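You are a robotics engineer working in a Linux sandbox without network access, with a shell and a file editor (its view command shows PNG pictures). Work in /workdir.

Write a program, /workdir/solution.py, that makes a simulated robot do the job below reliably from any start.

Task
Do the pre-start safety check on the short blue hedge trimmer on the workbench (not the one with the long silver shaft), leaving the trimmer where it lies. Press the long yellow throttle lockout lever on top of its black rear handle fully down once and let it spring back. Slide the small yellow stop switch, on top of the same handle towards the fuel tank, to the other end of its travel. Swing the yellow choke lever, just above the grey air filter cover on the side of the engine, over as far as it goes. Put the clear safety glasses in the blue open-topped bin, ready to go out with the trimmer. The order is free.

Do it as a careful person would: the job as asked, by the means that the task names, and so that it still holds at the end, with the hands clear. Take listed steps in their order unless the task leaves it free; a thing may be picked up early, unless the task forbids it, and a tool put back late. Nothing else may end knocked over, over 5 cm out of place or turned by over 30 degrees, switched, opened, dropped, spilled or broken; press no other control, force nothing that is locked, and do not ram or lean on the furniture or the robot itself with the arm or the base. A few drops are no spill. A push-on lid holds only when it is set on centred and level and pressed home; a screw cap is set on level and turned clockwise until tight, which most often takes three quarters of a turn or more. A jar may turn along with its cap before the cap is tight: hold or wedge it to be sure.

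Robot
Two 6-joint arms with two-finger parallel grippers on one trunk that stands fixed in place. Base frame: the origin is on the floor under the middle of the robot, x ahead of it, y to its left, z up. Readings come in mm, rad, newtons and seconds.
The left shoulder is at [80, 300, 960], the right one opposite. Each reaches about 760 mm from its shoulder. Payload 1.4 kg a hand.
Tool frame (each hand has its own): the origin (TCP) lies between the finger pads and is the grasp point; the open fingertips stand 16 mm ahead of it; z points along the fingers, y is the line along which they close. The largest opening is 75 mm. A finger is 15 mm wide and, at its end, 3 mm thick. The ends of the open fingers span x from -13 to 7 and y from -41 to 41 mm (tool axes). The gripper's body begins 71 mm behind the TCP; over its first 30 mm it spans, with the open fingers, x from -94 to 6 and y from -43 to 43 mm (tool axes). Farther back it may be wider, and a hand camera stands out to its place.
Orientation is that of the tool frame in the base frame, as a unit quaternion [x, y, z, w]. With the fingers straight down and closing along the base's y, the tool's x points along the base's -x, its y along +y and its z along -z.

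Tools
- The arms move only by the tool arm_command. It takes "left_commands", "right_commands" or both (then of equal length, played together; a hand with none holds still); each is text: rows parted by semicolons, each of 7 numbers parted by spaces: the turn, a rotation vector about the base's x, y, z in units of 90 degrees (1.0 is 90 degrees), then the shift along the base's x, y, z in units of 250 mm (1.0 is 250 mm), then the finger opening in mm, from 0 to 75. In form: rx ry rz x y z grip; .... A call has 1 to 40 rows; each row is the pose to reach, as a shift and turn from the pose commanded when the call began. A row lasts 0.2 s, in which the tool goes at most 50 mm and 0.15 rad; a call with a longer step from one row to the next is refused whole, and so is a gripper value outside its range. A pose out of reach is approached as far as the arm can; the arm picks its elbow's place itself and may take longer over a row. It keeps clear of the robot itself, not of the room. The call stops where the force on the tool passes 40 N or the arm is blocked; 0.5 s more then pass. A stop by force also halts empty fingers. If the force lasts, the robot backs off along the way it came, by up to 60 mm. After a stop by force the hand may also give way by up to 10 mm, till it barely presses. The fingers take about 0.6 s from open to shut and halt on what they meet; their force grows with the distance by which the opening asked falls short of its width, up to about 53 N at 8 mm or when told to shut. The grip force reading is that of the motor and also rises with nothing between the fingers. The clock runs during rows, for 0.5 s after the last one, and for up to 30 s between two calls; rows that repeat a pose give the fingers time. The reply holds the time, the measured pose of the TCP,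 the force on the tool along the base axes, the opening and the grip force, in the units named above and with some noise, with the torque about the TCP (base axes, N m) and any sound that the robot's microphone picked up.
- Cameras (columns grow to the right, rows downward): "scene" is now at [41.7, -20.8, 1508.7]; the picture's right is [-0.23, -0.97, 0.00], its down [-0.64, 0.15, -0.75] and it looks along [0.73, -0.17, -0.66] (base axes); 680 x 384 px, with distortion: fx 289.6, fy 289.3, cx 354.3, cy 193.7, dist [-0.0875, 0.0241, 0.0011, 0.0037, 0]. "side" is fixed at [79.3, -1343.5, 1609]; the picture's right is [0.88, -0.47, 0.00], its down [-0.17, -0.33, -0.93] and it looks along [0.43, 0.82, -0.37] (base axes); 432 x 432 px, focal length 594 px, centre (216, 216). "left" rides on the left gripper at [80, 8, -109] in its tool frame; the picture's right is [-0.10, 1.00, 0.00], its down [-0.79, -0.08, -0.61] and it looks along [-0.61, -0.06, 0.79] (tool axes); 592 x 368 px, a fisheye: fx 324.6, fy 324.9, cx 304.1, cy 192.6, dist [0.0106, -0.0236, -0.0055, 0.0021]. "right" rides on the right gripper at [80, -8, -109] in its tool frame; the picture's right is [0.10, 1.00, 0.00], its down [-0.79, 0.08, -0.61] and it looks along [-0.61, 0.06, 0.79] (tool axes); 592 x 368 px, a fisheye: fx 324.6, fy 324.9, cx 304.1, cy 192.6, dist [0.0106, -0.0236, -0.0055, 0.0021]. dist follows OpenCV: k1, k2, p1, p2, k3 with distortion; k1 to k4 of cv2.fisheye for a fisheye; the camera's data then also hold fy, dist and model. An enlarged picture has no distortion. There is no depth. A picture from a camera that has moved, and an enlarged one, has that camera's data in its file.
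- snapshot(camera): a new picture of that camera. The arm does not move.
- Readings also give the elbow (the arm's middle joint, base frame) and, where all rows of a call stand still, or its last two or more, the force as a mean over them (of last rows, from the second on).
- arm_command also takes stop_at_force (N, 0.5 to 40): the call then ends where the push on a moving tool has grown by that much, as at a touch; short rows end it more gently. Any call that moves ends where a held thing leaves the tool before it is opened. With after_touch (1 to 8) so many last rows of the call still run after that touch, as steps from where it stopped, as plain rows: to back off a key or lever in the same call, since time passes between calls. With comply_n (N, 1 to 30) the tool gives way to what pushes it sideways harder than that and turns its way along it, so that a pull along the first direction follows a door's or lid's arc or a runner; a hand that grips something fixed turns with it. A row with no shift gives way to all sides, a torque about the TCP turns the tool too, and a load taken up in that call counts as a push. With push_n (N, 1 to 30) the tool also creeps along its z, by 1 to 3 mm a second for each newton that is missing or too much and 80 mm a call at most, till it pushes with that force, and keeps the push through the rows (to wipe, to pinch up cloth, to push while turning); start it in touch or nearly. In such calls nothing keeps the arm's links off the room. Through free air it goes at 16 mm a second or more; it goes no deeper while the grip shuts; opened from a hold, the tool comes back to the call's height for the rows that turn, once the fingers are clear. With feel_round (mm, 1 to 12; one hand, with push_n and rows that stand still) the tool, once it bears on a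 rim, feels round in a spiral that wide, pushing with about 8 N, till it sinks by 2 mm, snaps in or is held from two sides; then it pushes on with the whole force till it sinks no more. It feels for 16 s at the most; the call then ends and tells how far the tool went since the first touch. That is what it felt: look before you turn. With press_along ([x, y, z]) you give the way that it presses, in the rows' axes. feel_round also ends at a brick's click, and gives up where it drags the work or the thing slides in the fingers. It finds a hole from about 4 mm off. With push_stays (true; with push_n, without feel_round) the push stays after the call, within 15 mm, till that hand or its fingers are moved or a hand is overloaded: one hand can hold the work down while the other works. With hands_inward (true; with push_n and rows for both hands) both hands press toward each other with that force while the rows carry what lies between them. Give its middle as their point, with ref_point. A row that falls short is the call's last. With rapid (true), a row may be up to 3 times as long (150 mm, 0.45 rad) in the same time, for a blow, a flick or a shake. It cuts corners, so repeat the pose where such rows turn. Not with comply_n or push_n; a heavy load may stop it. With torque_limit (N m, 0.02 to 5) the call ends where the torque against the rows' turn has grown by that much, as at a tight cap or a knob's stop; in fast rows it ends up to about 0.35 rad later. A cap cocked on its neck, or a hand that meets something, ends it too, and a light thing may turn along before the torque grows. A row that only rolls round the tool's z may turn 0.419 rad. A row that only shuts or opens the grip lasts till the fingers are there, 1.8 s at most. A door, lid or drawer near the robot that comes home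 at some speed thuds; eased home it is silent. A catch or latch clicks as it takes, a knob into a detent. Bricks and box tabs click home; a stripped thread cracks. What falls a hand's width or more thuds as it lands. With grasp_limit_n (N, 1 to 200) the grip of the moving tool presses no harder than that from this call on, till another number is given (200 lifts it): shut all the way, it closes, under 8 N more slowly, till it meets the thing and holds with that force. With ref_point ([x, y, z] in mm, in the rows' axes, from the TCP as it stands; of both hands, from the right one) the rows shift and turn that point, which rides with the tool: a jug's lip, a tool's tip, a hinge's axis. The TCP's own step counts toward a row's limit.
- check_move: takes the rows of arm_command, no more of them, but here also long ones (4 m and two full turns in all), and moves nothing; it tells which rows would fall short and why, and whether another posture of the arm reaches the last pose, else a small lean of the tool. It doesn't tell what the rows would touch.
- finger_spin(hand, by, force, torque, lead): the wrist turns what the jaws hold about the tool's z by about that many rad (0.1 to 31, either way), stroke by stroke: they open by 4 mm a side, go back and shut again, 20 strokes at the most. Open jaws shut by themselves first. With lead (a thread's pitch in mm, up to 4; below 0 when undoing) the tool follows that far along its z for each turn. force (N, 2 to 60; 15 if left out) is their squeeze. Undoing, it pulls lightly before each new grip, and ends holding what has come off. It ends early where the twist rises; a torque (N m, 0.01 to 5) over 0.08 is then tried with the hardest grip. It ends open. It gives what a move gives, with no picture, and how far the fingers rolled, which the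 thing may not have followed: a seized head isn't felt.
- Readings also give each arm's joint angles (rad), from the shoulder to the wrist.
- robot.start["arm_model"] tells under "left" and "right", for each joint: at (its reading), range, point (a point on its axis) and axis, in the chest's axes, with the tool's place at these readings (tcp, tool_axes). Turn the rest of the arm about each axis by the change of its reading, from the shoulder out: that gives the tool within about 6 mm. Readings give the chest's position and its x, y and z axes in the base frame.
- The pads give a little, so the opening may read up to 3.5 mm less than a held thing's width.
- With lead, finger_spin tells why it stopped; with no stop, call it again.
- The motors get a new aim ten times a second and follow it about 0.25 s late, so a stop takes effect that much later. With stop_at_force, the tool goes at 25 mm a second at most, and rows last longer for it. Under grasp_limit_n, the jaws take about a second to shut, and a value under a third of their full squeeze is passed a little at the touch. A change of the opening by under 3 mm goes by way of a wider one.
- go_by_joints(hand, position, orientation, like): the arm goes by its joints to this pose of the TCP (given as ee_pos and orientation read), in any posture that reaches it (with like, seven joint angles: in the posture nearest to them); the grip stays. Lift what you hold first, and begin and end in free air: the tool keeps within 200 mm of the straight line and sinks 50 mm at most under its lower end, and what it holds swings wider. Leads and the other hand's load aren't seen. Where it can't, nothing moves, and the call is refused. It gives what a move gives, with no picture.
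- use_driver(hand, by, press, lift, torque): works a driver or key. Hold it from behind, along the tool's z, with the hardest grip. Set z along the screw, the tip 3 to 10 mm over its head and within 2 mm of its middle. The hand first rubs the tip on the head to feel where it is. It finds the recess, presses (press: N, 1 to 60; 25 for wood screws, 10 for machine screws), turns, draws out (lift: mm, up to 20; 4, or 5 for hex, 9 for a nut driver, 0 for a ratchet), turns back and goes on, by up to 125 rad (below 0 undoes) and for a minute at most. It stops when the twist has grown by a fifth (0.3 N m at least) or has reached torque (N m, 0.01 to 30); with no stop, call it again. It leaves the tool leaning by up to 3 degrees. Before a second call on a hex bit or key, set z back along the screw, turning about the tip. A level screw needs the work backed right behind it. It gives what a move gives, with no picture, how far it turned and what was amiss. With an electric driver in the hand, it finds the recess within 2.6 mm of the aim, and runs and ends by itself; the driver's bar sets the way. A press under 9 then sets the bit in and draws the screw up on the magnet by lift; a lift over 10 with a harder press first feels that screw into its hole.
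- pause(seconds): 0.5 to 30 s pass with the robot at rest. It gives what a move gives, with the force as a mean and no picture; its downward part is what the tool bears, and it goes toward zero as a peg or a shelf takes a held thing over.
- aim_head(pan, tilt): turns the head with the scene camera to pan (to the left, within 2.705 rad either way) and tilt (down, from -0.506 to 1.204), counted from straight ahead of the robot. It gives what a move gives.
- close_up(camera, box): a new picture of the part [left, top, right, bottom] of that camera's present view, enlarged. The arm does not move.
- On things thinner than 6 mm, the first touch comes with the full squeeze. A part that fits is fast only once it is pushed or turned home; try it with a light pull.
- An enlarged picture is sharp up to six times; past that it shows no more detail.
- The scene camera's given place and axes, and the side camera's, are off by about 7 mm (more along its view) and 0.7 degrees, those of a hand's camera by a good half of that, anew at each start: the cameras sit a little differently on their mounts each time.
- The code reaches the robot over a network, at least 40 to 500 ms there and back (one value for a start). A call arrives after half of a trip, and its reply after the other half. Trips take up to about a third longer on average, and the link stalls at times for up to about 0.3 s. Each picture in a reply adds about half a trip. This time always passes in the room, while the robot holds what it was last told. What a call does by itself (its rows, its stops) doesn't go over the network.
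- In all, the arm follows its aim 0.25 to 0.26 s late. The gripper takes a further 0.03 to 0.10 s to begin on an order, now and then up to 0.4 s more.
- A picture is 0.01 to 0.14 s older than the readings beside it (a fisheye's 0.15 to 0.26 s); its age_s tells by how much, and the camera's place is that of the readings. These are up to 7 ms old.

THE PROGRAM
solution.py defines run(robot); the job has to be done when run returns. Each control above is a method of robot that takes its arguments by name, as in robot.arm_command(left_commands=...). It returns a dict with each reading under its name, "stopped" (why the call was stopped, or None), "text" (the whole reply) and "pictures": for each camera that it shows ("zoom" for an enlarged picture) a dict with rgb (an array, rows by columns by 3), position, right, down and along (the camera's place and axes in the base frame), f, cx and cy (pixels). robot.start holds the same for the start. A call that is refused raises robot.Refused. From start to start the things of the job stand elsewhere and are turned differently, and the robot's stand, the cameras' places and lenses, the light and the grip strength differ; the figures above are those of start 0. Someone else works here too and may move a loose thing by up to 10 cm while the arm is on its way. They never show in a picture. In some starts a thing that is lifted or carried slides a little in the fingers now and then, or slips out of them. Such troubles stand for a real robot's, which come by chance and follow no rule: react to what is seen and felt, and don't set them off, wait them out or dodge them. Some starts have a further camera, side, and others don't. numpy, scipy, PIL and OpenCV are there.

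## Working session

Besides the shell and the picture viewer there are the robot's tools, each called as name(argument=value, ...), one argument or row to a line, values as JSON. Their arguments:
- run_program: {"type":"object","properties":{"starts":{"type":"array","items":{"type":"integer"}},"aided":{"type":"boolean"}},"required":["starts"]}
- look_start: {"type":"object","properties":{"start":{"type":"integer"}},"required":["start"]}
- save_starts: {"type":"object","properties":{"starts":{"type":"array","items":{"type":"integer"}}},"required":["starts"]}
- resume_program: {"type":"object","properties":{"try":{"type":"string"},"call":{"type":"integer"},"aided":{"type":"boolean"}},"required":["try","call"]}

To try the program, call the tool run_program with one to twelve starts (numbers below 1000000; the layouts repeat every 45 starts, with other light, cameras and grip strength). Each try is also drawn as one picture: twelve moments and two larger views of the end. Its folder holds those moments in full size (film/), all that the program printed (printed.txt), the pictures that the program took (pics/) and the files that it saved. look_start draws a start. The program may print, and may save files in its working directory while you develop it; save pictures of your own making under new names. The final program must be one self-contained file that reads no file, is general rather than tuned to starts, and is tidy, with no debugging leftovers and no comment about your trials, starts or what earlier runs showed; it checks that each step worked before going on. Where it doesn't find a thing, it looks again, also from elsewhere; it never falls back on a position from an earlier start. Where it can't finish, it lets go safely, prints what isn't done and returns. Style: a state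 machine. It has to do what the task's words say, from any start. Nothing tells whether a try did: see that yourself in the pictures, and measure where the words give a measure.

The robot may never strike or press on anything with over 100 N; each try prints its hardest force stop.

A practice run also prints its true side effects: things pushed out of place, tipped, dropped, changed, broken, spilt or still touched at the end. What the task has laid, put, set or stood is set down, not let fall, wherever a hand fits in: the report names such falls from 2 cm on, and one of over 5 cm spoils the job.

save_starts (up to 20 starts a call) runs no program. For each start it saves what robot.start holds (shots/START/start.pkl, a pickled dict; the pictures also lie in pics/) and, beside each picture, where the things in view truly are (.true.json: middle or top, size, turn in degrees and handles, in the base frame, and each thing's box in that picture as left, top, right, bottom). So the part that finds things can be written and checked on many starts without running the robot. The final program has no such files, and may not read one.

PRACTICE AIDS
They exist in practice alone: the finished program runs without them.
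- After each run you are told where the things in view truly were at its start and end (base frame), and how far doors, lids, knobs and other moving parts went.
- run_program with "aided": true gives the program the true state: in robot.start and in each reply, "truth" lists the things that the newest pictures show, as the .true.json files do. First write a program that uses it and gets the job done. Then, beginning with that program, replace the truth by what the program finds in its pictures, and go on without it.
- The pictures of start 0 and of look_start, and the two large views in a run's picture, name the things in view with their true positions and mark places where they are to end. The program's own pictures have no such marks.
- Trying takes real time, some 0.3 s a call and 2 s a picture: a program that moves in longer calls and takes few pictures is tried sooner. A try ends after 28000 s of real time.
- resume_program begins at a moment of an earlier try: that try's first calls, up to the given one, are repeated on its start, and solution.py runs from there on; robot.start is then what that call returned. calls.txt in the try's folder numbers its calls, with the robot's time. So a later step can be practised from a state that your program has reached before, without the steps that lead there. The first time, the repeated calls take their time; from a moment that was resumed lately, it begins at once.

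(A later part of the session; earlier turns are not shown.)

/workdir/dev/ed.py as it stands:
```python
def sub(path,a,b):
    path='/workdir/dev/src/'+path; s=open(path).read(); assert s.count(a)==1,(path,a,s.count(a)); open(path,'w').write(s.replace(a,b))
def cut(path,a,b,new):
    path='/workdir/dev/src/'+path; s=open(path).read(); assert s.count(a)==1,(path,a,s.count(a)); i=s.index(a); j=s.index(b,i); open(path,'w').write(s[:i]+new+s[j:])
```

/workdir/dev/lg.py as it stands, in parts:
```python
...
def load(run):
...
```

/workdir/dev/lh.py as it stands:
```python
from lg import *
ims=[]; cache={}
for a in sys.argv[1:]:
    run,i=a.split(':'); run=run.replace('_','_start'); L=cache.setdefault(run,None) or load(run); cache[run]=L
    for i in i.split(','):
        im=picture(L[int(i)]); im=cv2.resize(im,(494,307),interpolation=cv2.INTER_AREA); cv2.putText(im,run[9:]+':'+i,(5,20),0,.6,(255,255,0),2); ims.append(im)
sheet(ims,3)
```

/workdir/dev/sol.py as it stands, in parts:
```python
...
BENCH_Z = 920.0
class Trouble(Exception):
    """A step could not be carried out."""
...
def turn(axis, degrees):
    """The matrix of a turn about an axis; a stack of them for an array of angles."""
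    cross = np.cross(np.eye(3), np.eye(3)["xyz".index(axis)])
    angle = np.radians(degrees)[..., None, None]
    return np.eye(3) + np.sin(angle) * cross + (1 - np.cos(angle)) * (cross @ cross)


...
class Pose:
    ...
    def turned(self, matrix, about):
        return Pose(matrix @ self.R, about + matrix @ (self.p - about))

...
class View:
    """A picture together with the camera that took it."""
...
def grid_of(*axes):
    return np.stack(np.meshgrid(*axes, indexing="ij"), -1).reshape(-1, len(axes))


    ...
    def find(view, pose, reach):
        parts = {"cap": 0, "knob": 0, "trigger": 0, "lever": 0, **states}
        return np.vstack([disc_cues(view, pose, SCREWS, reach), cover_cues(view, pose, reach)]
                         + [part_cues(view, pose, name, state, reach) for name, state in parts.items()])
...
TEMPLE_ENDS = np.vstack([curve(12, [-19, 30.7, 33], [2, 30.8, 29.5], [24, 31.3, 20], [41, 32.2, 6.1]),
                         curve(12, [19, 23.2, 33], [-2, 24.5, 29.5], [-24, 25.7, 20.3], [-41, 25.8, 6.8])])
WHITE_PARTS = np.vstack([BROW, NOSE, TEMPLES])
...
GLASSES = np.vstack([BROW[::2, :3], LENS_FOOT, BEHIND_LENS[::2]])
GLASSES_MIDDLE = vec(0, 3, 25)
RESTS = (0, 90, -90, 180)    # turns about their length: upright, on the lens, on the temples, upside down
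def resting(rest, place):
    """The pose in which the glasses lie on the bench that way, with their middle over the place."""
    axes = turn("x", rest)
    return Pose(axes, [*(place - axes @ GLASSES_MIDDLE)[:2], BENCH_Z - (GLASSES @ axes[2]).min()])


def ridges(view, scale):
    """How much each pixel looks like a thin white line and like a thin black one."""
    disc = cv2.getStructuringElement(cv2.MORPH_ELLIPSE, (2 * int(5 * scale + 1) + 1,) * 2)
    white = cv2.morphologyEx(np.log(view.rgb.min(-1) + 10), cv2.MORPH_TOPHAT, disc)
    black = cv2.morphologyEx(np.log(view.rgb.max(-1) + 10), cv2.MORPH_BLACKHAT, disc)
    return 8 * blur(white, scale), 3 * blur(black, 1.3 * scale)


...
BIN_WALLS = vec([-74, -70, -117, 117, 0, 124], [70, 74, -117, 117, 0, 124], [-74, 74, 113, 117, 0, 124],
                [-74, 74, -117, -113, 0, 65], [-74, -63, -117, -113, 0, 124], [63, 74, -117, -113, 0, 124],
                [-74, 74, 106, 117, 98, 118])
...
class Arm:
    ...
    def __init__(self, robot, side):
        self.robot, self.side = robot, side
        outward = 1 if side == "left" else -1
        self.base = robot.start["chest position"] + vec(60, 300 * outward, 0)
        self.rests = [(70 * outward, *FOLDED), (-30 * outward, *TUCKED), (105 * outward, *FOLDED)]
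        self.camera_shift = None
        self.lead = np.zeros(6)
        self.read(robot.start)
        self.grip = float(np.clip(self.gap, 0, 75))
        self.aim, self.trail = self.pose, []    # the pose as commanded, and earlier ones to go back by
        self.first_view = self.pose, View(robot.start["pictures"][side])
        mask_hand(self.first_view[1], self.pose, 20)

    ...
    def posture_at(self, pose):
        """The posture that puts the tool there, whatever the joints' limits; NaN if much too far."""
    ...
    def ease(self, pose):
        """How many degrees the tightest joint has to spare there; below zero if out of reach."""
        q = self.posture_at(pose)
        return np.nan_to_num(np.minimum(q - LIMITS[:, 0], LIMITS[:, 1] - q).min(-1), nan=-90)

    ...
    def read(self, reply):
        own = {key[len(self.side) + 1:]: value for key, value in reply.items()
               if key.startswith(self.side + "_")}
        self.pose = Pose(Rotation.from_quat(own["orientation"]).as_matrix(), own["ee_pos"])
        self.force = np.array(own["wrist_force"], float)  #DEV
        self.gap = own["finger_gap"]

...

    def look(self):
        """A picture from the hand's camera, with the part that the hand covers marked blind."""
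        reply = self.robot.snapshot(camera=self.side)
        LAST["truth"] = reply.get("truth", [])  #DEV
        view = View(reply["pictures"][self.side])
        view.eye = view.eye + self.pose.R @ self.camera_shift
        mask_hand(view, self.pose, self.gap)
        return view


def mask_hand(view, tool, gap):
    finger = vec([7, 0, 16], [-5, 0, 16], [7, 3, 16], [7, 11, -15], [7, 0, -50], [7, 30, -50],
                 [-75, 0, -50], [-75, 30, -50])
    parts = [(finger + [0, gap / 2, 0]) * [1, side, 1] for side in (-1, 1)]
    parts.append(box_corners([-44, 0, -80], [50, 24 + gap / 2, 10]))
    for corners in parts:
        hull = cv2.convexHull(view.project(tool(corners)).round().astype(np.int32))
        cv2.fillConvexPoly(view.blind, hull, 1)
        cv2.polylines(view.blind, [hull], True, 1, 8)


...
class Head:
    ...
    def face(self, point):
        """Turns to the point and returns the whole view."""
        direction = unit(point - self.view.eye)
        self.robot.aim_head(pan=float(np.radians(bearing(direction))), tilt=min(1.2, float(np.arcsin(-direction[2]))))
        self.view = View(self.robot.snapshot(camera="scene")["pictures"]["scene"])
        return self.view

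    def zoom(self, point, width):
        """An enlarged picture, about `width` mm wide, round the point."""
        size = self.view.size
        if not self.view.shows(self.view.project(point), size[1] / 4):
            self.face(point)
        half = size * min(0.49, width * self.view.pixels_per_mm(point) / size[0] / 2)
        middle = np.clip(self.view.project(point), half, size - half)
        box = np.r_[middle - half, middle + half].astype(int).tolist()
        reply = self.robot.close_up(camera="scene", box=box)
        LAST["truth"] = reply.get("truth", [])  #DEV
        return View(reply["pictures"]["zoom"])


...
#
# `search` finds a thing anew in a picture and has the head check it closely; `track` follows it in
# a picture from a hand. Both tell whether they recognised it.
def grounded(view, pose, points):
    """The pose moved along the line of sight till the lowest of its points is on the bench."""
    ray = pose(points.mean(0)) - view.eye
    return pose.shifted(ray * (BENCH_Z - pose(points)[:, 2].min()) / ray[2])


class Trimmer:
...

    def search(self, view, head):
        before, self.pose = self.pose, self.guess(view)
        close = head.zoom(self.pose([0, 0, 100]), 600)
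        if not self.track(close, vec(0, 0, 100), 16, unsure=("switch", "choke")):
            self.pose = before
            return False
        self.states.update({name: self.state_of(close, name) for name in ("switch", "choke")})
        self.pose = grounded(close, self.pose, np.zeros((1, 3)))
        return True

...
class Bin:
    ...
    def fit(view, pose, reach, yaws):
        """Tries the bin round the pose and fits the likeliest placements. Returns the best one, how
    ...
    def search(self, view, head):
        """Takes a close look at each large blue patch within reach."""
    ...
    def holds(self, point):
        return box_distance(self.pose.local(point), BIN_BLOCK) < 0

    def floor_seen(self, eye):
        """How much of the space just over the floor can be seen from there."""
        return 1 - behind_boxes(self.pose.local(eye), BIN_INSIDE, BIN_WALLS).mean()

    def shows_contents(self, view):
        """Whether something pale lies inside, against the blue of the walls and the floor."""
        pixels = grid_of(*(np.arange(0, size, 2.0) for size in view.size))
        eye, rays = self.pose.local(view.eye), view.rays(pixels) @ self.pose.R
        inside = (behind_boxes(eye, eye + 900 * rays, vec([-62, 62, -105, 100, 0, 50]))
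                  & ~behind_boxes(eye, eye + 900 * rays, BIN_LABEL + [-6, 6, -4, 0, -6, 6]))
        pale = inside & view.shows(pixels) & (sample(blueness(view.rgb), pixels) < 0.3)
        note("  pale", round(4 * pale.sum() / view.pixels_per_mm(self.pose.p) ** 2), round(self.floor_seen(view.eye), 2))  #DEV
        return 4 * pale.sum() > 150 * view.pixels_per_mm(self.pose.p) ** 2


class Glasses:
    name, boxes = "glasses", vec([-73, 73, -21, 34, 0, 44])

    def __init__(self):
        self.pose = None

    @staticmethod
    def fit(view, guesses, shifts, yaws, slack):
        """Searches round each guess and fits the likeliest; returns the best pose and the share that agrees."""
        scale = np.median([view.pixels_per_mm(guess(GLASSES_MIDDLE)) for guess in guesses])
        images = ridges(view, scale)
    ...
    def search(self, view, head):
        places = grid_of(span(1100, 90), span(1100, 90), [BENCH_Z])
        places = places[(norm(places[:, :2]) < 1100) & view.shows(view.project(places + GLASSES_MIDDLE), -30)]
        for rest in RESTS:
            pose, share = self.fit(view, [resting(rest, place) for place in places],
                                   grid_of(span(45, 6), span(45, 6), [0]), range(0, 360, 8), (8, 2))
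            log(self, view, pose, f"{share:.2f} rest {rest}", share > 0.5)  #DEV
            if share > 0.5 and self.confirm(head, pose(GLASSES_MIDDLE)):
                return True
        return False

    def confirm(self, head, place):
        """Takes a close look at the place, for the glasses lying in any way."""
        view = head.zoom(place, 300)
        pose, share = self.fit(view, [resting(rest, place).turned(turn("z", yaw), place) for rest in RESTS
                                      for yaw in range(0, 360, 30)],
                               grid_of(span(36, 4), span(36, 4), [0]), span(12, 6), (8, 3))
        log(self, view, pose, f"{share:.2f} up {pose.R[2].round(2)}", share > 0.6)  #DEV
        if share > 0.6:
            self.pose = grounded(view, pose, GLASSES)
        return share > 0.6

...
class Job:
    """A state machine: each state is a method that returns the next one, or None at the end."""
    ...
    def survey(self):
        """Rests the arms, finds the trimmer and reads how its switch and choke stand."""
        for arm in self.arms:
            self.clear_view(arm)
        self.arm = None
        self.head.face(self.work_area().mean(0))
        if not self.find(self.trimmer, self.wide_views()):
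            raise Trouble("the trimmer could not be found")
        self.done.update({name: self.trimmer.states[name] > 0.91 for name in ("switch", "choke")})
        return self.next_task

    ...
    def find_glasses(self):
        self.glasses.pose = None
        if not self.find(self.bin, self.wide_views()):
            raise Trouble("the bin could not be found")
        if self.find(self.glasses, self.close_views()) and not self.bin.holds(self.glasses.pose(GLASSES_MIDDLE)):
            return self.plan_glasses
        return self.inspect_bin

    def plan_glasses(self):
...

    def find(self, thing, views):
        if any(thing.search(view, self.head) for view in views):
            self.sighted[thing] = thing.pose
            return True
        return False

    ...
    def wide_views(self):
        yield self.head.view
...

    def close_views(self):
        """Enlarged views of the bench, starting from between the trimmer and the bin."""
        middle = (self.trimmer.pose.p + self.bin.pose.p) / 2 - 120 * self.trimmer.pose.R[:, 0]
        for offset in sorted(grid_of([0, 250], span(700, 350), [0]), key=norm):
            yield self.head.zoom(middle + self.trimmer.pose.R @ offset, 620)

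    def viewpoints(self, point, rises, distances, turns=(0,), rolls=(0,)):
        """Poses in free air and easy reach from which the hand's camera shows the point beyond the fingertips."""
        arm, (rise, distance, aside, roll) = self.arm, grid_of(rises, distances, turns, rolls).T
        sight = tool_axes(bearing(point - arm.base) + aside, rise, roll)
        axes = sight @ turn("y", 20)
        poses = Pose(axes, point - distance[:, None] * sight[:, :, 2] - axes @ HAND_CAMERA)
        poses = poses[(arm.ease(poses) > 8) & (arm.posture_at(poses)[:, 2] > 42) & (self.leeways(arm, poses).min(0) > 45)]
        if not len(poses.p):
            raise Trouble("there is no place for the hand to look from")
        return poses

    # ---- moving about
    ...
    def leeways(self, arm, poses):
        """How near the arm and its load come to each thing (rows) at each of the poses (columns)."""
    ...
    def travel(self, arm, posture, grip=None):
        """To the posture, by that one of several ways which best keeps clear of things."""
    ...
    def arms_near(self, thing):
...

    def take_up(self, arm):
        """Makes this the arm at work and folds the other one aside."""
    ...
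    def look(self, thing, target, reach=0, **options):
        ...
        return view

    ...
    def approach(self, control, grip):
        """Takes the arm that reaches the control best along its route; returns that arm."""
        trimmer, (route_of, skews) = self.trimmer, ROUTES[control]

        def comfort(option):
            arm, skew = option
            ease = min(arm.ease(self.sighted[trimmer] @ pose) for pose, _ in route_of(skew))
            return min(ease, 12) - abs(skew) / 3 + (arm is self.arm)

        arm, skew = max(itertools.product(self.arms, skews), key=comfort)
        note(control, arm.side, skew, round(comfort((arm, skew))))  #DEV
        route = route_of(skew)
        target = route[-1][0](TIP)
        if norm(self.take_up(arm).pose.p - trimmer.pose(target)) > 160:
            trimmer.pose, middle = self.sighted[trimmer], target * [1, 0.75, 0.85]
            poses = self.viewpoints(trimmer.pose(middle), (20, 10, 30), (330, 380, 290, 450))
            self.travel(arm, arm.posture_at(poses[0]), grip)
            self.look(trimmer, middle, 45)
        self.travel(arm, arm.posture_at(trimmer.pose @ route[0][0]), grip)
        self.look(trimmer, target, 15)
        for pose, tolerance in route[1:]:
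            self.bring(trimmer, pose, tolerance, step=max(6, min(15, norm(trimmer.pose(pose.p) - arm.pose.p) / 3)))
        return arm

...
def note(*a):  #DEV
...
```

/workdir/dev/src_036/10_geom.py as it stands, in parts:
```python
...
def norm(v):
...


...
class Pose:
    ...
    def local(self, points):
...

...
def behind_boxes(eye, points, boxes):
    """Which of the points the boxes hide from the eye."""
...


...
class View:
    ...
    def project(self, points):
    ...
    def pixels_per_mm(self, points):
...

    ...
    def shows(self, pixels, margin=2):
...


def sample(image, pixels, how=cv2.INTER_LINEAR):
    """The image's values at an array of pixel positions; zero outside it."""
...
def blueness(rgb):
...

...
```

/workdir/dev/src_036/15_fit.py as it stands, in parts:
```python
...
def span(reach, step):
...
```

View /workdir/dev/v.png

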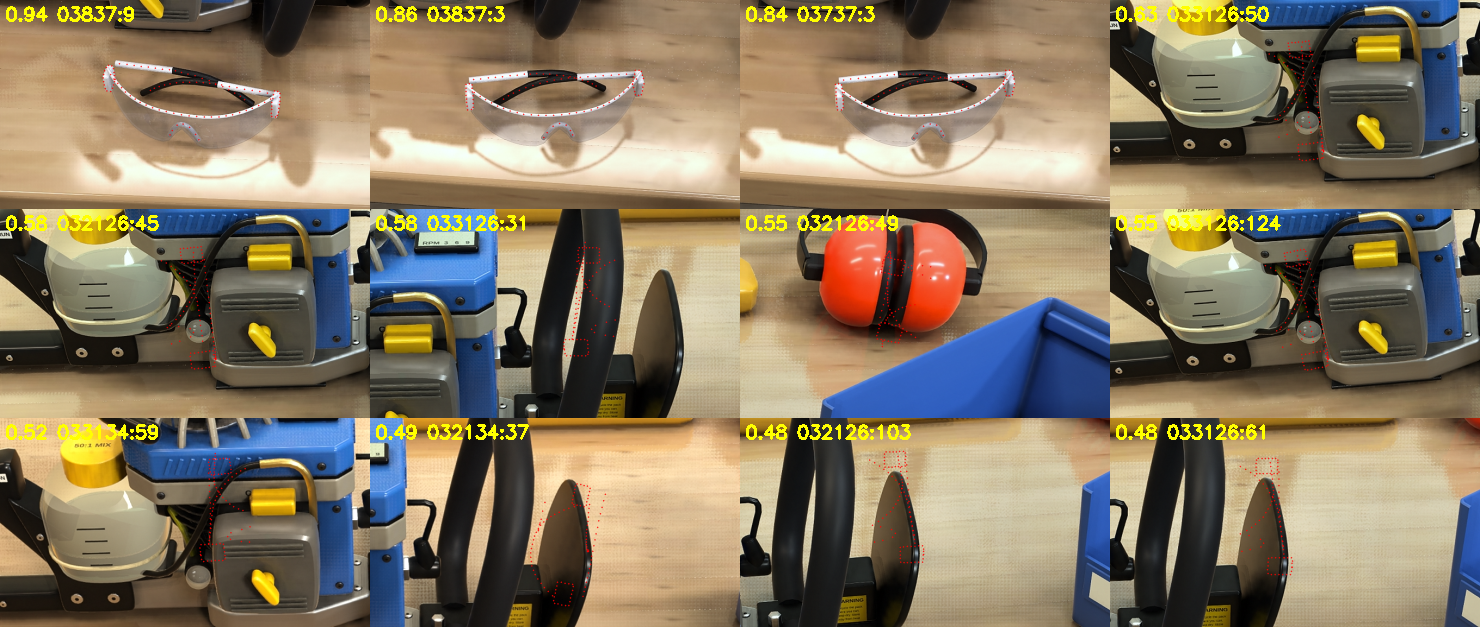

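```bash
cd /workdir/dev; sed -n '140,256p' src/10_geom.py | grep -A12 'def sample\|def blueness\|def shows\|def ramp' | head -60; cat > ib2.py <<'E'
from lg import *
conf=pickle.load(open('conf.pkl','rb'))
def col(v,P):
    pale,dark=v.rgb.min(-1),v.rgb.max(-1)
    w=sample(pale,v.project(P(WHITE_PARTS[:,:3])))/np.median(pale); b=sample(dark,v.project(P(TEMPLE_ENDS[:,:3])))/np.median(dark)
    return round(float(np.percentile(w,30)),2),round(float(np.percentile(b,70)),2)
T=[];F=[]
for r,i,v,P,s,g in conf:
    (T if g and norm(P(GLASSES_MIDDLE)-g['centre'])<35 else F).append((s,*col(v,P),r[:3]+r[9:]))
print('true low white',sorted(T,key=lambda t:t[1])[:6]); print('true high black',sorted(T,key=lambda t:-t[2])[:6])
print('false',sorted([f for f in F if f[1]>0.8],key=lambda t:t[2])[:20])
out=pickle.load(open('ib.pkl','rb')); res=[]
for r,i,view,P,inside,_ in out:
    pixels = grid_of(*(np.arange(0, size, 1.0) for size in view.size))
    eye, rays = P.local(view.eye), view.rays(pixels) @ P.R
    low=eye+rays*((eye[2]-30)/np.maximum(-rays[:,2],1e-3))[:,None]
    m=(np.abs(low[:,:2])<[66,108]).all(1)&~behind_boxes(eye,low,BIN_WALLS+[-3,3,-3,3,0,3])&view.shows(pixels)
    sc=view.pixels_per_mm(P.p); w,b=ridges(view,sc); bl=blueness(view.rgb)
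    px=pixels[m]
    res.append((inside,r[:3]+r[9:],*[round((c).sum()/sc**2) for c in (m,sample(bl,px)<0.3,sample(w,px)>3,(sample(w,px)>3)&(sample(bl,px)<0.3),sample(b,px)>1.5)]))
print('empty',[r[1:] for r in res if not r[0]]); print('full',[r[1:] for r in sorted([r for r in res if r[0]],key=lambda r:r[5])[:14]])
E
python3 ib2.py
```

```text
    def shows(self, pixels, margin=2):
        inside = ((pixels >= margin) & (pixels <= self.size - 1 - margin)).all(-1)
        return inside & (sample(self.blind, pixels, cv2.INTER_NEAREST) == 0)


def sample(image, pixels, how=cv2.INTER_LINEAR):
    """The image's values at an array of pixel positions; zero outside it."""
    shape, count = pixels.shape[:-1], pixels[..., 0].size
    grid = np.zeros(((count // 1000 + 1) * 1000, 2), np.float32)
    grid[:count] = pixels.reshape(-1, 2)
    values = cv2.remap(image, grid.reshape(-1, 1000, 2), None, how)
    return values.reshape(-1, *image.shape[2:])[:count].reshape(shape + image.shape[2:])


def ramp(values, low, high):
    return np.clip((values - low) / (high - low), 0, 1).astype(np.float32)


def blur(image, sigma):
    return cv2.GaussianBlur(image, (0, 0), sigma)


def yellowness(rgb):
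    r, g, b = np.moveaxis(rgb, -1, 0)
    return ramp((np.minimum(r, g) - b) / (g + 12), 0.42, 0.6) * ramp(g / (r + 5), 0.5, 0.6)


def blueness(rgb):
    r, _, b = np.moveaxis(rgb, -1, 0)
    return ramp((b - r) / (b + 15), 0.12, 0.3)


def coolness(rgb):
    """One for blue and zero for wood; a blue wall that mirrors the wood lies between."""
    r, _, b = np.moveaxis(rgb, -1, 0)
    return (blueness(rgb) + ramp((b - r) / (b + 15), -0.45, -0.1)) / 2


def darkness(rgb):
    value = rgb.max(-1)
true low white [(0.7, 1.76, 0.87, '036126'), (0.66, 1.79, 0.72, '038171'), (0.64, 1.8, 0.51, '03737'), (0.68, 1.89, 0.73, '036126'), (0.87, 1.9, 0.33, '03845'), (0.89, 1.93, 0.24, '03735')]
true high black [(0.69, 1.96, 0.99, '036171'), (0.7, 1.76, 0.87, '036126'), (0.68, 1.89, 0.73, '036126'), (0.66, 1.79, 0.72, '038171'), (0.64, 1.8, 0.51, '03737'), (0.78, 3.13, 0.43, '032134')]
false [(0.38, 1.28, 0.18, '035134'), (0.58, 1.68, 0.32, '032134'), (0.58, 2.32, 0.36, '032134'), (0.55, 2.28, 0.38, '032134'), (0.38, 2.28, 0.4, '035134'), (0.38, 2.23, 0.4, '035134'), (0.38, 2.32, 0.44, '035134'), (0.39, 2.52, 0.52, '035134'), (0.55, 2.34, 0.54, '033126'), (0.41, 1.66, 0.55, '035134'), (0.58, 1.54, 0.57, '033126'), (0.55, 1.94, 0.58, '033126'), (0.39, 2.26, 0.67, '035134'), (0.53, 2.72, 0.69, '032126'), (0.41, 2.51, 0.78, '038171'), (0.36, 0.86, 0.92, '03841'), (0.48, 0.84, 0.93, '033126'), (0.29, 1.89, 1.11, '035179'), (0.38, 1.27, 1.46, '035134')]
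empty [('032126', 13527, 0, 0, 0, 0), ('032126', 13391, 0, 4, 0, 0), ('032134', 9732, 0, 0, 0, 0), ('032134', 9490, 0, 0, 0, 0), ('033126', 13253, 0, 0, 0, 0), ('033126', 13252, 0, 0, 0, 0), ('033134', 9358, 0, 0, 0, 0), ('035134', 9382, 0, 0, 0, 0), ('035134', 9330, 0, 0, 0, 0), ('035134', 9361, 0, 0, 0, 0), ('035134', 9192, 0, 0, 0, 0), ('035134', 9112, 0, 0, 0, 0), ('035179', 10059, 0, 0, 0, 0), ('035179', 10965, 0, 0, 0, 0), ('035179', 10375, 0, 0, 0, 0), ('03841', 19776, 0, 0, 0, 0)]
full [('032114', 1038, 126, 39, 34, 31), ('02873', 13431, 2694, 318, 303, 675), ('02869', 7425, 962, 503, 357, 613), ('036126', 10331, 1140, 672, 411, 437), ('02889', 5167, 749, 452, 430, 0), ('03730', 12907, 689, 928, 468, 368), ('032113', 12421, 1019, 744, 535, 244), ('02868', 15874, 646, 1246, 559, 371), ('032118', 16029, 2839, 696, 579, 349), ('038134', 10504, 1401, 740, 582, 182), ('02723', 15254, 1001, 941, 632, 535), ('03732', 15649, 1333, 729, 634, 216), ('03049', 13998, 1412, 1070, 652, 314), ('032121', 10048, 1132, 1160, 654, 453)]
```

```bash
cd /workdir/dev; nproc; cat > ib3.py <<'E'
from lg import *
from multiprocessing import Pool
cv2.setNumThreads(1)
conf=pickle.load(open('conf.pkl','rb'))
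def f(k):
    r,i,view,P,s,g=conf[k]; place=P(GLASSES_MIDDLE)
    pose, share = Glasses.fit(view, [resting(rest, place).turned(turn("z", yaw), place) for rest in RESTS for yaw in range(0, 360, 30)], grid_of(span(36, 4), span(36, 4), [0]), span(12, 6), (8, 3))
    return bool(g and norm(pose(GLASSES_MIDDLE)-g['centre'])<35),round(float(share),2),r[:3]+r[9:]+':'+str(i)
R=Pool(4).map(f,range(len(conf)))
print(sorted(r[1:] for r in R if r[0])[:14]); print(sorted(r[1:] for r in R if not r[0])[::-1][:14])
E
time OMP_NUM_THREADS=1 OPENBLAS_NUM_THREADS=1 python3 ib3.py; cat src/15_fit.py | sed -n '/^def line_cues/,/^def share_seen/p'
```

```text
2
[(0.62, '03841:3'), (0.63, '032134:15'), (0.65, '03737:24'), (0.65, '038171:24'), (0.69, '036126:18'), (0.69, '036134:31'), (0.69, '036171:11'), (0.69, '038134:12'), (0.7, '036126:13'), (0.71, '036134:11'), (0.71, '036134:16'), (0.71, '036134:38'), (0.72, '032126:3'), (0.72, '033134:30')]
[(0.47, '035134:61'), (0.45, '035134:198'), (0.45, '035134:181'), (0.45, '033126:124'), (0.45, '032126:95'), (0.44, '035134:57'), (0.44, '035134:148'), (0.44, '033134:85'), (0.44, '032126:57'), (0.43, '035179:98'), (0.43, '035179:191'), (0.43, '035134:162'), (0.43, '033126:69'), (0.43, '033126:39')]
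def line_cues(view, pose, points, normals, respond, reach, swell=0.0, weight=0.5):
    """Looks along each normal for the peak of `respond`, which rates profiles of the picture."""
    if not len(points):
        return np.zeros((0, 7))
    scale = view.pixels_per_mm(pose(points))
    centres = view.project(pose(points)) + normals * (swell * scale)[:, None]
    pitch = max(0.5, np.median(scale) / 4)
    steps = span(reach * np.median(scale) + 7 * pitch, pitch)
    pixels = centres[:, None] + steps[:, None] * normals[:, None]
    rating = respond(pixels) * view.shows(pixels)
    rating = (rating * np.exp(-0.4 * (steps / steps[-1]) ** 2))[:, 5:-5]
    peak = rating[:, 1:-1].argmax(1)
    before, at, after = (rating[np.arange(len(peak)), peak + i] for i in range(3))
    found = (at > 1) & (at >= np.maximum(before, after))
    offset = steps[6 + peak] + pitch * 0.5 * (before - after) / np.minimum(before - 2 * at + after, -1e-6)
    place = (view.project(pose(points)) * normals).sum(1) + offset
    return np.c_[points, normals, place, np.full(len(place), weight)][found]


def edge_rating(strength, presence):
    """Rates the steps on a profile where a colour ends."""
    def respond(pixels):
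        level, there = sample(strength, pixels), sample(presence, pixels)
        drop = np.roll(level, 2, 1) - np.roll(level, -2, 1)
        return drop * (np.roll(there, 5, 1) - np.roll(there, -5, 1) > 0.4)
    return respond


def disc_cues(view, pose, discs, reach):
    """Finds bright or dark discs [x, y, z, radius, sign] that face along the thing's -x."""
    shade, cues = np.log(view.rgb[..., 1] + 10), []
    for *centre, radius, sign in discs:
        if not view.shows(view.project(pose(centre)), 8) or unit(centre - pose.local(view.eye))[0] < 0.55:
            continue
        inner, outer = span(1.7 * radius, 1 / 3), span(1.7 * radius + reach + 0.7, 1 / 3)
        patch = grid_of([0], outer, outer).reshape(len(outer), len(outer), 3)
        patch = sample(shade, np.clip(view.project(pose(centre + patch)), 0, view.size - 1))
        disc = sign * np.clip(2 * (radius - np.hypot(inner, inner[:, None])), -1, 1)
        scores = cv2.matchTemplate(patch, disc.astype(np.float32), cv2.TM_CCOEFF_NORMED)
        peak = peak_of(scores)
        if peak is not None and scores.max() > 0.68:
            dz, dy = (peak - (len(scores) - 1) / 2) / 3
            u, v = view.project(pose(centre + vec(0, dy, dz)))
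            cues += [[*centre, 1, 0, u, 2.5], [*centre, 0, 1, v, 2.5]]
    return np.reshape(cues, (-1, 7))


def share_seen(view, pose, points, agreeing, least=30):
real	0m57.541s
user	1m49.730s
sys	0m0.852s
```

```bash
cd /workdir/dev; sed -n '/^class View/,/^def sample/p' src/10_geom.py; grep -n contextlib src/*.py
```

```text
class View:
    """A picture together with the camera that took it."""

    def __init__(self, picture):
        self.rgb = np.asarray(picture["rgb"], np.float32)
        self.size = np.array(self.rgb.shape[1::-1])
        self.eye = np.array(picture["position"], float)
        self.axes = orthonormal([picture["right"], picture["down"], picture["along"]])
        self.focal = vec(picture["f"], picture.get("fy", picture["f"]))
        self.centre = vec(picture["cx"], picture["cy"])
        self.fisheye = picture.get("model") == "fisheye"
        self.dist = np.array(picture.get("dist", np.zeros(5)), float)
        self.blind = np.zeros(self.rgb.shape[:2], np.uint8)

    def yellow_edges(self):
        return edge_rating((self.rgb[..., :2].min(-1) - self.rgb[..., 2]) / 12, yellowness(self.rgb))

    def blue_edges(self):
        return edge_rating((self.rgb[..., 2] - self.rgb[..., 0]) / 12, blueness(self.rgb))

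    def bin_edges(self):
        return edge_rating((self.rgb[..., 2] - self.rgb[..., 0]) / 12, 2 * coolness(self.rgb))

    def white_edges(self):
        level = 5 * np.log(self.rgb.min(-1) + 10)
        return edge_rating(level, level / 2)

    def project(self, points):
        x, y, z = np.moveaxis((np.asarray(points, float) - self.eye) @ self.axes.T, -1, 0)
        if self.fisheye:
            r = np.hypot(x, y) + 1e-9
            angle = np.arctan2(r, z)
            scale = angle * np.polyval([*self.dist[3::-1], 1], np.minimum(angle, 1.3) ** 2) / r
            u, v = x * scale, y * scale
        else:
            k1, k2, p1, p2, k3 = self.dist
            x, y = (np.clip(c / np.maximum(z, 1e-3), -3, 3) for c in (x, y))
            r2 = x * x + y * y
            radial = np.polyval([k3, k2, k1, 1], np.minimum(r2, 3))
            u = x * radial + 2 * p1 * x * y + p2 * (r2 + 2 * x * x)
            v = y * radial + p1 * (r2 + 2 * y * y) + 2 * p2 * x * y
        return np.stack([u, v], -1) * self.focal + self.centre

    def rays(self, pixels):
        flat = ((np.asarray(pixels, float) - self.centre) / self.focal).reshape(-1, 1, 2)
        undistort = cv2.fisheye.undistortPoints if self.fisheye else cv2.undistortPoints
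        flat = undistort(flat, np.eye(3), self.dist).reshape(-1, 2)
        return unit(np.c_[flat, np.ones(len(flat))] @ self.axes)

    def on_level(self, pixels, z):
        """Where the rays through the pixels meet the level plane at height z."""
        rays = self.rays(pixels)
        return self.eye + rays * ((z - self.eye[2]) / np.minimum(rays[:, 2], -1e-3))[:, None]

    def facing(self, point):
        """The camera's axes, turned to look at the point."""
        along = unit(point - self.eye)
        right = unit(np.cross(self.axes[1], along))
        return np.array([right, np.cross(along, right), along])

    def pixels_per_mm(self, points):
        offset = np.asarray(points, float) - self.eye
        return self.focal[0] / (norm(offset) if self.fisheye else np.abs(offset @ self.axes[2]))

    def silhouette(self, corners, radius):
        """A mask of the convex body that has these corners and is rounded by the radius."""
        mask, hull = np.zeros_like(self.blind), cv2.convexHull((16 * self.project(corners)).astype(np.int32))
        cv2.fillConvexPoly(mask, hull, 1, shift=4)
        return cv2.polylines(mask, [hull], True, 1, max(1, int(2 * radius * self.pixels_per_mm(corners[0]))), shift=4)

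    def shows(self, pixels, margin=2):
        inside = ((pixels >= margin) & (pixels <= self.size - 1 - margin)).all(-1)
        return inside & (sample(self.blind, pixels, cv2.INTER_NEAREST) == 0)


def sample(image, pixels, how=cv2.INTER_LINEAR):
src/10_geom.py:2:import contextlib
```

```bash
cd /workdir/dev; python3 - <<'E'
from ed import *
G='10_geom.py';A='30_arm.py';F='35_find.py';J='50_job.py'
sub(G,"import contextlib\n","")
sub(G,"""    def silhouette(self""","""    def box_round(self, point, width):
        \"\"\"A part of the picture, about `width` mm wide, round the point.\"\"\"
        half = self.size * min(0.49, width * self.pixels_per_mm(point) / self.size[0] / 2)
        middle = np.clip(self.project(point), half, self.size - half)
        return np.r_[middle - half, middle + half].astype(int).tolist()

    def silhouette(self""")
cut(A,"        size = self.view.size\n","        LAST[\"truth\"] = reply.get(\"truth\", [])  #DEV\n        return View","""        if not self.view.shows(self.view.project(point), self.view.size[1] / 4):
            self.face(point)
        reply = self.robot.close_up(camera="scene", box=self.view.box_round(point, width))
""")
cut(A,"    def look(self):","\n\ndef mask_hand","""    def look(self):
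        self.view = self.view_from(self.robot.snapshot(camera=self.side), self.side)
        return self.view

    def zoom(self, point, width):
        \"\"\"An enlarged part of the last view, about `width` mm wide, round the point.\"\"\"
        return self.view_from(self.robot.close_up(camera=self.side, box=self.view.box_round(point, width)), "zoom")

    def view_from(self, reply, name):
        \"\"\"A picture from the hand's camera, with the part that the hand covers marked blind.\"\"\"
        LAST["truth"] = reply.get("truth", [])  #DEV
        view = View(reply["pictures"][name])
        view.eye = view.eye + self.pose.R @ self.camera_shift
        mask_hand(view, self.pose, self.gap)
        return view
""")
sub(A,"        self.camera_shift = None\n","        self.camera_shift = self.view = None\n")
sub(F,"# `search` finds a thing anew in a picture and has the head check it closely;","# `search` finds a thing anew in a picture and has its camera check it closely;")
s=open('src/'+F).read().replace("def search(self, view, head)","def search(self, view, camera)").replace("head.zoom","camera.zoom"); open('src/'+F,'w').write(s)
cut(F,"        places = grid_of(span(1100, 90)","        for rest in RESTS:\n","""        places = grid_of(span(1100, 90), span(1100, 90), [BENCH_Z])
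        places = places[(view.pixels_per_mm(places) > 0.6) & view.shows(view.project(places + GLASSES_MIDDLE), -30)]
""")
sub(F,"        for rest in RESTS:\n","        for rest in RESTS if len(places) else ():\n")
sub(F,'rest {rest}", share > 0.5)','rest {rest}", share > 0.45)')
sub(F,"if share > 0.5 and self.confirm(head, pose","if share > 0.45 and self.confirm(camera, pose")
sub(F,"def confirm(self, head, place)","def confirm(self, camera, place)")
sub(F,""", share > 0.6)  #DEV
        if share > 0.6:
            self.pose = grounded(view, pose, GLASSES)
        return share > 0.6""",""", share > 0.54)  #DEV
        if share > 0.54:
            self.pose = grounded(view, pose, GLASSES)
        return share > 0.54""")
cut(F,"    def shows_contents","\n\nclass Glasses","""    def shows_glasses(self, view):
        \"\"\"Whether thin white lines show against the blue of the floor.\"\"\"
        pixels, scale = grid_of(*map(np.arange, view.size)), view.pixels_per_mm(self.pose.p)
        eye, rays = self.pose.local(view.eye), view.rays(pixels) @ self.pose.R
        ends = eye + rays * (eye[2] - 30) / np.maximum(-rays[:, 2:], 1e-3)
        inside = (np.abs(ends[:, :2]) < [66, 108]).all(1) & view.shows(pixels)
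        inside[inside] = ~behind_boxes(eye, ends[inside], BIN_WALLS + [-3, 3, -3, 3, 0, 3])
        white = (ridges(view, scale)[0] > 3) & (blueness(view.rgb) < 0.3)
        note("  pale", round(white.T.ravel()[inside].sum() / scale ** 2), round(self.floor_seen(view.eye), 2))  #DEV
        return white.T.ravel()[inside].sum() > 60 * scale ** 2
""")
sub(J,"shows_contents","shows_glasses")
sub(J,"self.find(self.trimmer, self.wide_views())","self.find(self.trimmer, self.head, self.wide_views())")
sub(J,"self.find(self.bin, self.wide_views())","self.find(self.bin, self.head, self.wide_views())")
sub(J,"""        if self.find(self.glasses, self.close_views()) and not self.bin.holds(self.glasses.pose(GLASSES_MIDDLE)):
            return self.plan_glasses
        return self.inspect_bin
""","""        arm = self.arms_near(self.bin)[0]
        found = self.find(self.glasses, self.head, self.close_views()) or self.find(self.glasses, arm, self.hand_views(arm))
        if found and not self.bin.holds(self.glasses.pose(GLASSES_MIDDLE)):
            return self.plan_glasses
        return self.inspect_bin
""")
sub(J,"""    def find(self, thing, views):
        if any(thing.search(view, self.head) for view in views):""","""    def find(self, thing, camera, views):
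        if any(thing.search(view, camera) for view in views):""")
cut(J,"    def close_views(self):","    def viewpoints","""    def bench_places(self):
        \"\"\"Places all over the bench, starting from between the trimmer and the bin.\"\"\"
        middle = (self.trimmer.pose.p + self.bin.pose.p) / 2 - 120 * self.trimmer.pose.R[:, 0]
        return [middle + self.trimmer.pose.R @ offset for offset in sorted(grid_of([0, 250], span(700, 350), [0]), key=norm)]

    def close_views(self):
        return (self.head.zoom(place, 620) for place in self.bench_places())

    def hand_views(self, arm):
        \"\"\"Views of the nearer places from the hand, for what glare or clutter hides from the head.\"\"\"
        self.take_up(arm)
        for place in self.bench_places()[:4]:
            for pose in self.viewpoints(place, (45, 35, 55, 25), (380, 330, 440))[:1]:
                self.travel(arm, arm.posture_at(pose), 75)
                yield arm.look()

""")
sub(J,"""        poses = poses[(arm.ease(poses) > 8) & (arm.posture_at(poses)[:, 2] > 42) & (self.leeways(arm, poses).min(0) > 45)]
        if not len(poses.p):
            raise Trouble("there is no place for the hand to look from")
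        return poses
""","""        return poses[(arm.ease(poses) > 8) & (arm.posture_at(poses)[:, 2] > 42) & (self.leeways(arm, poses).min(0) > 45)]
""")
sub(J,"""            poses = self.viewpoints(trimmer.pose(middle), (20, 10, 30), (330, 380, 290, 450))
            self.travel(arm, arm.posture_at(poses[0]), grip)
            self.look(trimmer, middle, 45)
""","""            for pose in self.viewpoints(trimmer.pose(middle), (20, 10, 30), (330, 380, 290, 450))[:1]:
                self.travel(arm, arm.posture_at(pose), grip)
                self.look(trimmer, middle, 45)
""")
E
grep -A3 'def grid_of' src/*.py; ./build.sh; python3 - <<'E'
from lg import *
import sol
out=pickle.load(open('ib.pkl','rb')); b=Bin(); sol.note=lambda *a:None
R=[]
for r,i,view,P,inside,_ in out:
    b.pose=P; R.append((inside,bool(b.shows_glasses(view))))
print(collections.Counter(R))
E
cat > xh.py <<'E'
Job.close_views = lambda self: ()
E
cat xg.py >> xh.py; ./build.sh xh.py
```

```text
src/15_fit.py:def grid_of(*axes):
src/15_fit.py-    return np.stack(np.meshgrid(*axes, indexing="ij"), -1).reshape(-1, len(axes))
src/15_fit.py-
src/15_fit.py-
Counter({(True, True): 53, (False, False): 16, (True, False): 1})
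```

run_program(
  starts=[41,85,34],
  aided=true,
)

```text
start 41: the program ran to its end; ended at 93 s after 56 calls; force stops 0; side effects: trimmer lockout was not taken as far as it goes; trimmer choke was not taken as far as it goes; picture: runs/039_start41/film.png
truly, at the start (base frame, mm): short hedge trimmer throttle lockout lever middle [540.0, 343.0, 1046.0], turned to -0.0 degrees (shut 0.0, open 9.0); short hedge trimmer stop switch middle [540.0, 284.0, 1065.0], slid to -0.0 (shut 0.0, open 11.0); short hedge trimmer choke lever middle [478.0, 72.0, 1065.0], turned to 0.0 degrees (shut 0.0, open 45.0); safety glasses middle [349.0, -97.0, 941.0], turned 92.0 degrees; parts bin middle [569.0, -373.0, 982.0], turned 50.0 degrees; short hedge trimmer throttle trigger middle [540.0, 305.0, 1012.0], turned to -0.0 degrees (shut 0.0, open 22.0); short hedge trimmer fuel cap middle [540.0, 203.0, 1062.0], turned -90.0 degrees; short hedge trimmer starter handle middle [495.0, 168.0, 1123.0], slid to -0.0 (shut 0.0, open 450.0); short hedge trimmer primer bulb middle [482.0, 131.0, 995.0], slid to -0.0 (shut 0.0, open 6.0); short hedge trimmer filter cover knob middle [436.0, 78.0, 1023.0], turned to 0.0 degrees (shut 0.0, open 90.0); short hedge trimmer air filter cover middle [451.0, 78.0, 1024.0], turned to 0.0 degrees (shut 0.0, open 100.0); short hedge trimmer middle [542.0, 159.0, 1024.0], turned -90.0 degrees; safety glasses left temple middle [319.0, -103.0, 947.0], turned to 0.0 degrees (shut 0.0, open 88.0); safety glasses right temple middle [325.0, -93.0, 947.0], turned to -0.0 degrees (shut 0.0, open 88.0); short hedge trimmer spark plug boot middle [505.0, 3.0, 1036.0], turned to -0.0 degrees (shut 0.0, open 38.0)
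truly, at the end (base frame, mm): short hedge trimmer throttle lockout lever middle [540.0, 343.0, 1046.0], turned to -0.0 degrees (shut 0.0, open 9.0); short hedge trimmer stop switch middle [540.0, 284.0, 1065.0], slid to -0.0 (shut 0.0, open 11.0); short hedge trimmer choke lever middle [478.0, 72.0, 1065.0], turned to 0.0 degrees (shut 0.0, open 45.0); safety glasses middle [568.0, -364.0, 945.0], turned -23.0 degrees; parts bin middle [569.0, -373.0, 982.0], turned 50.0 degrees
truly, parts that move: short hedge trimmer throttle lockout lever turns from 0 (shut) to 9 (open) degrees: -0 at the start, -0 to -0 on the way, -0 at the end; short hedge trimmer stop switch slides from 0 (shut) to 11 (open) mm: -0 at the start, -0 to -0 on the way, -0 at the end; short hedge trimmer choke lever turns from 0 (shut) to 45 (open) degrees: 0 at the start, 0 to 0 on the way, 0 at the end; short hedge trimmer throttle trigger turns from 0 (shut) to 22 (open) degrees: -0 at the start, -0 to -0 on the way, -0 at the end; short hedge trimmer starter handle slides from 0 (shut) to 450 (open) mm: -0 at the start, -0 to -0 on the way, -0 at the end; short hedge trimmer primer bulb slides from 0 (shut) to 6 (open) mm: -0 at the start, -0 to -0 on the way, -0 at the end; short hedge trimmer filter cover knob turns from 0 (shut) to 90 (open) degrees: 0 at the start, 0 to 0 on the way, 0 at the end; short hedge trimmer air filter cover turns from 0 (shut) to 100 (open) degrees: 0 at the start, 0 to 0 on the way, 0 at the end
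The whole job is done.

start 85: the program ran to its end; ended at 105 s after 52 calls; force stops 0; side effects: trimmer lockout was not taken as far as it goes; trimmer choke was not taken as far as it goes; picture: runs/039_start85/film.png
truly, at the start (base frame, mm): short hedge trimmer throttle lockout lever middle [590.0, 358.0, 1046.0], turned to -0.0 degrees (shut 0.0, open 9.0); short hedge trimmer stop switch middle [590.0, 299.0, 1065.0], slid to -0.0 (shut 0.0, open 11.0); short hedge trimmer choke lever middle [528.0, 87.0, 1065.0], turned to 0.0 degrees (shut 0.0, open 45.0); safety glasses middle [564.0, -145.0, 941.0], turned -179.0 degrees; parts bin middle [579.0, -320.0, 982.0], turned -60.0 degrees; safety glasses right temple middle [560.0, -169.0, 947.0], turned to -0.0 degrees (shut 0.0, open 88.0); safety glasses left temple middle [569.0, -176.0, 947.0], turned to -0.0 degrees (shut 0.0, open 88.0); short hedge trimmer primer bulb middle [532.0, 146.0, 995.0], slid to -0.0 (shut 0.0, open 6.0); short hedge trimmer filter cover knob middle [486.0, 93.0, 1023.0], turned to 0.0 degrees (shut 0.0, open 90.0); short hedge trimmer throttle trigger middle [590.0, 320.0, 1012.0], turned to -0.0 degrees (shut 0.0, open 22.0); short hedge trimmer air filter cover middle [501.0, 93.0, 1024.0], turned to 0.0 degrees (shut 0.0, open 100.0); short hedge trimmer fuel cap middle [590.0, 218.0, 1062.0], turned -90.0 degrees; short hedge trimmer starter handle middle [545.0, 183.0, 1123.0], slid to -0.0 (shut 0.0, open 450.0); short hedge trimmer middle [592.0, 174.0, 1024.0], turned -90.0 degrees; short hedge trimmer spark plug boot middle [555.0, 18.0, 1036.0], turned to -0.0 degrees (shut 0.0, open 38.0)
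truly, at the end (base frame, mm): short hedge trimmer throttle lockout lever middle [590.0, 358.0, 1046.0], turned to -0.0 degrees (shut 0.0, open 9.0); short hedge trimmer stop switch middle [590.0, 299.0, 1065.0], slid to -0.0 (shut 0.0, open 11.0); short hedge trimmer choke lever middle [528.0, 87.0, 1065.0], turned to 0.0 degrees (shut 0.0, open 45.0); safety glasses middle [569.0, -329.0, 945.0], turned -148.0 degrees; parts bin middle [579.0, -320.0, 982.0], turned -60.0 degrees
truly, parts that move: short hedge trimmer throttle lockout lever turns from 0 (shut) to 9 (open) degrees: -0 at the start, -0 to -0 on the way, -0 at the end; short hedge trimmer stop switch slides from 0 (shut) to 11 (open) mm: -0 at the start, -0 to -0 on the way, -0 at the end; short hedge trimmer choke lever turns from 0 (shut) to 45 (open) degrees: 0 at the start, 0 to 0 on the way, 0 at the end; safety glasses right temple turns from 0 (shut) to 88 (open) degrees: -0 at the start, -0 to 0.9 on the way, 0.6 at the end; safety glasses left temple turns from 0 (shut) to 88 (open) degrees: -0 at the start, -0 to 1.8 on the way, 0 at the end; short hedge trimmer primer bulb slides from 0 (shut) to 6 (open) mm: -0 at the start, -0 to -0 on the way, -0 at the end; short hedge trimmer filter cover knob turns from 0 (shut) to 90 (open) degrees: 0 at the start, 0 to 0 on the way, 0 at the end; short hedge trimmer throttle trigger turns from 0 (shut) to 22 (open) degrees: -0 at the start, -0 to -0 on the way, -0 at the end
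The whole job is done.

start 34: the program ran to its end; ended at 104 s after 56 calls; force stops 0; side effects: trimmer lockout was not taken as far as it goes; trimmer choke was not taken as far as it goes; picture: runs/039_start34/film.png
truly, at the start (base frame, mm): short hedge trimmer throttle lockout lever middle [640.0, 173.0, 1046.0], turned to -0.0 degrees (shut 0.0, open 9.0); short hedge trimmer stop switch middle [640.0, 114.0, 1065.0], slid to -0.0 (shut 0.0, open 11.0); short hedge trimmer choke lever middle [578.0, -98.0, 1065.0], turned to 0.0 degrees (shut 0.0, open 45.0); safety glasses middle [457.0, -208.0, 941.0], turned 86.0 degrees; parts bin middle [559.0, -546.0, 982.0], turned -138.0 degrees; safety glasses left temple middle [426.0, -210.0, 947.0], turned to -0.0 degrees (shut 0.0, open 88.0); safety glasses right temple middle [433.0, -202.0, 947.0], turned to -0.0 degrees (shut 0.0, open 88.0); short hedge trimmer filter cover knob middle [536.0, -92.0, 1023.0], turned to 0.0 degrees (shut 0.0, open 90.0); short hedge trimmer air filter cover middle [551.0, -92.0, 1024.0], turned to 0.0 degrees (shut 0.0, open 100.0); short hedge trimmer spark plug boot middle [605.0, -167.0, 1036.0], turned to -0.0 degrees (shut 0.0, open 38.0); short hedge trimmer throttle trigger middle [640.0, 135.0, 1012.0], turned to -0.0 degrees (shut 0.0, open 22.0); short hedge trimmer primer bulb middle [582.0, -39.0, 995.0], slid to -0.0 (shut 0.0, open 6.0); short hedge trimmer middle [642.0, -11.0, 1024.0], turned -90.0 degrees
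truly, at the end (base frame, mm): short hedge trimmer throttle lockout lever middle [640.0, 173.0, 1046.0], turned to -0.0 degrees (shut 0.0, open 9.0); short hedge trimmer stop switch middle [640.0, 114.0, 1065.0], slid to -0.0 (shut 0.0, open 11.0); short hedge trimmer choke lever middle [578.0, -98.0, 1065.0], turned to 0.0 degrees (shut 0.0, open 45.0); safety glasses middle [544.0, -548.0, 945.0], turned -50.0 degrees; parts bin middle [559.0, -546.0, 982.0], turned -138.0 degrees
truly, parts that move: short hedge trimmer throttle lockout lever turns from 0 (shut) to 9 (open) degrees: -0 at the start, -0 to -0 on the way, -0 at the end; short hedge trimmer stop switch slides from 0 (shut) to 11 (open) mm: -0 at the start, -0 to -0 on the way, -0 at the end; short hedge trimmer choke lever turns from 0 (shut) to 45 (open) degrees: 0 at the start, 0 to 0 on the way, 0 at the end; safety glasses left temple turns from 0 (shut) to 88 (open) degrees: -0 at the start, -0 to 4 on the way, 3.1 at the end; safety glasses right temple turns from 0 (shut) to 88 (open) degrees: -0 at the start, -0 to 1.5 on the way, 1 at the end; short hedge trimmer filter cover knob turns from 0 (shut) to 90 (open) degrees: 0 at the start, 0 to 0 on the way, 0 at the end; short hedge trimmer air filter cover turns from 0 (shut) to 100 (open) degrees: 0 at the start, 0 to 0 on the way, 0 at the end; short hedge trimmer spark plug boot turns from 0 (shut) to 38 (open) degrees: -0 at the start, -0 to -0 on the way, -0 at the end
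The whole job is done.
```

```bash
cd /workdir/dev; for d in ../runs/039_*; do echo $d; grep ' g \|TROUBLE\|pale' $d/notes.txt | head -16 | cut -c1-70 | tr '\n' '|'; echo; done
```

```text
../runs/039_start34
 L2 g 0.96 rest 0 [ 464 -201  925] 83| L3 g 0.90 up [ 0.05 -0.01  1.  ] [ 465 -201  925] 83| L4 g 0.78 j=14/1 tip=[-12 -21  74] gap=26| L5 g 0.85 j=2/1 tip=[-12 -16  48] gap=26| L6 g 0.75 j=3/1 tip=[  4 -23  24] gap=26| L7 g 0.89 j=3/1 tip=[  8 -22  12] gap=26| L8 g 0.82 j=3/0 tip=[  7 -20  17] gap=26| L9 g held 0.80/0.70 j=7/2 tip=[  7 -19  23] gap=4| L11 g held 0.78/0.74 j=3/0 tip=[ 10 -17  23] gap=4| L12 g held 0.79/0.77 j=1/1 tip=[ 11 -17  23] gap=4| L15 g held 0.79/0.79 j=0/0 tip=[ 11 -18  23] gap=4| L18 g held 0.84/0.83 j=1/1 tip=[ 11 -17  24] gap=4| L21 g held 0.85/0.84 j=1/1 tip=[ 10 -18  24] gap=4|  pale 1448 0.97|
../runs/039_start41
 L2 g 0.95 rest 0 [ 343 -124  906] 91| L3 g 0.71 up [-0.07  0.08  0.99] [ 343 -122  906] 91| L4 g 0.85 j=34/3 tip=[-86  13  94] gap=26| L5 g 0.80 j=7/1 tip=[-47  -1  45] gap=26| L6 g 0.73 j=1/1 tip=[-45  -6  46] gap=26| L7 g 0.72 j=6/1 tip=[-37 -10  17] gap=26| L8 g held 0.65/0.51 LOST j=5/4 tip=[-33 -12  16] gap=5| L10 g held 0.62/0.49 LOST j=4/4 tip=[-32 -12  16] gap=5| L11 g held 0.62/0.42 LOST j=14/9 tip=[-20 -21  14] gap=5| L14 g held 0.52/0.41 LOST j=3/3 tip=[-32 -13  18] gap=5| L17 g held 0.47/0.38 LOST j=3/3 tip=[-33 -13  18] gap=5|  pale 1120 0.86|
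../runs/039_start85
 L2 g 0.82 rest 0 [ 555 -150  910] 177| L3 g 0.88 up [ 0.04 -0.07  1.  ] [ 552 -149  912] 177| L4 g 0.84 j=18/2 tip=[57 -4 82] gap=26| L5 g 0.81 j=2/2 tip=[ 26 -13  46] gap=26| L6 g 0.82 j=2/1 tip=[ 16 -19  17] gap=26| L7 g held 0.83/0.74 j=5/4 tip=[ 13 -18  20] gap=4| L9 g held 0.82/0.75 j=5/1 tip=[ 11 -17  25] gap=4| L10 g held 0.75/0.68 j=4/1 tip=[ 12 -19  29] gap=4| L13 g held 0.65/0.59 j=2/2 tip=[ 12 -18  27] gap=4| L16 g held 0.79/0.74 j=1/2 tip=[ 11 -17  27] gap=4| L19 g held 0.81/0.76 j=2/2 tip=[ 11 -18  28] gap=4|  pale 1431 1.0|
```

```bash
cd /workdir/dev; python3 lh.py 039_41:3,7,8,10,14,17
```

```text
(614, 1482, 3)
```

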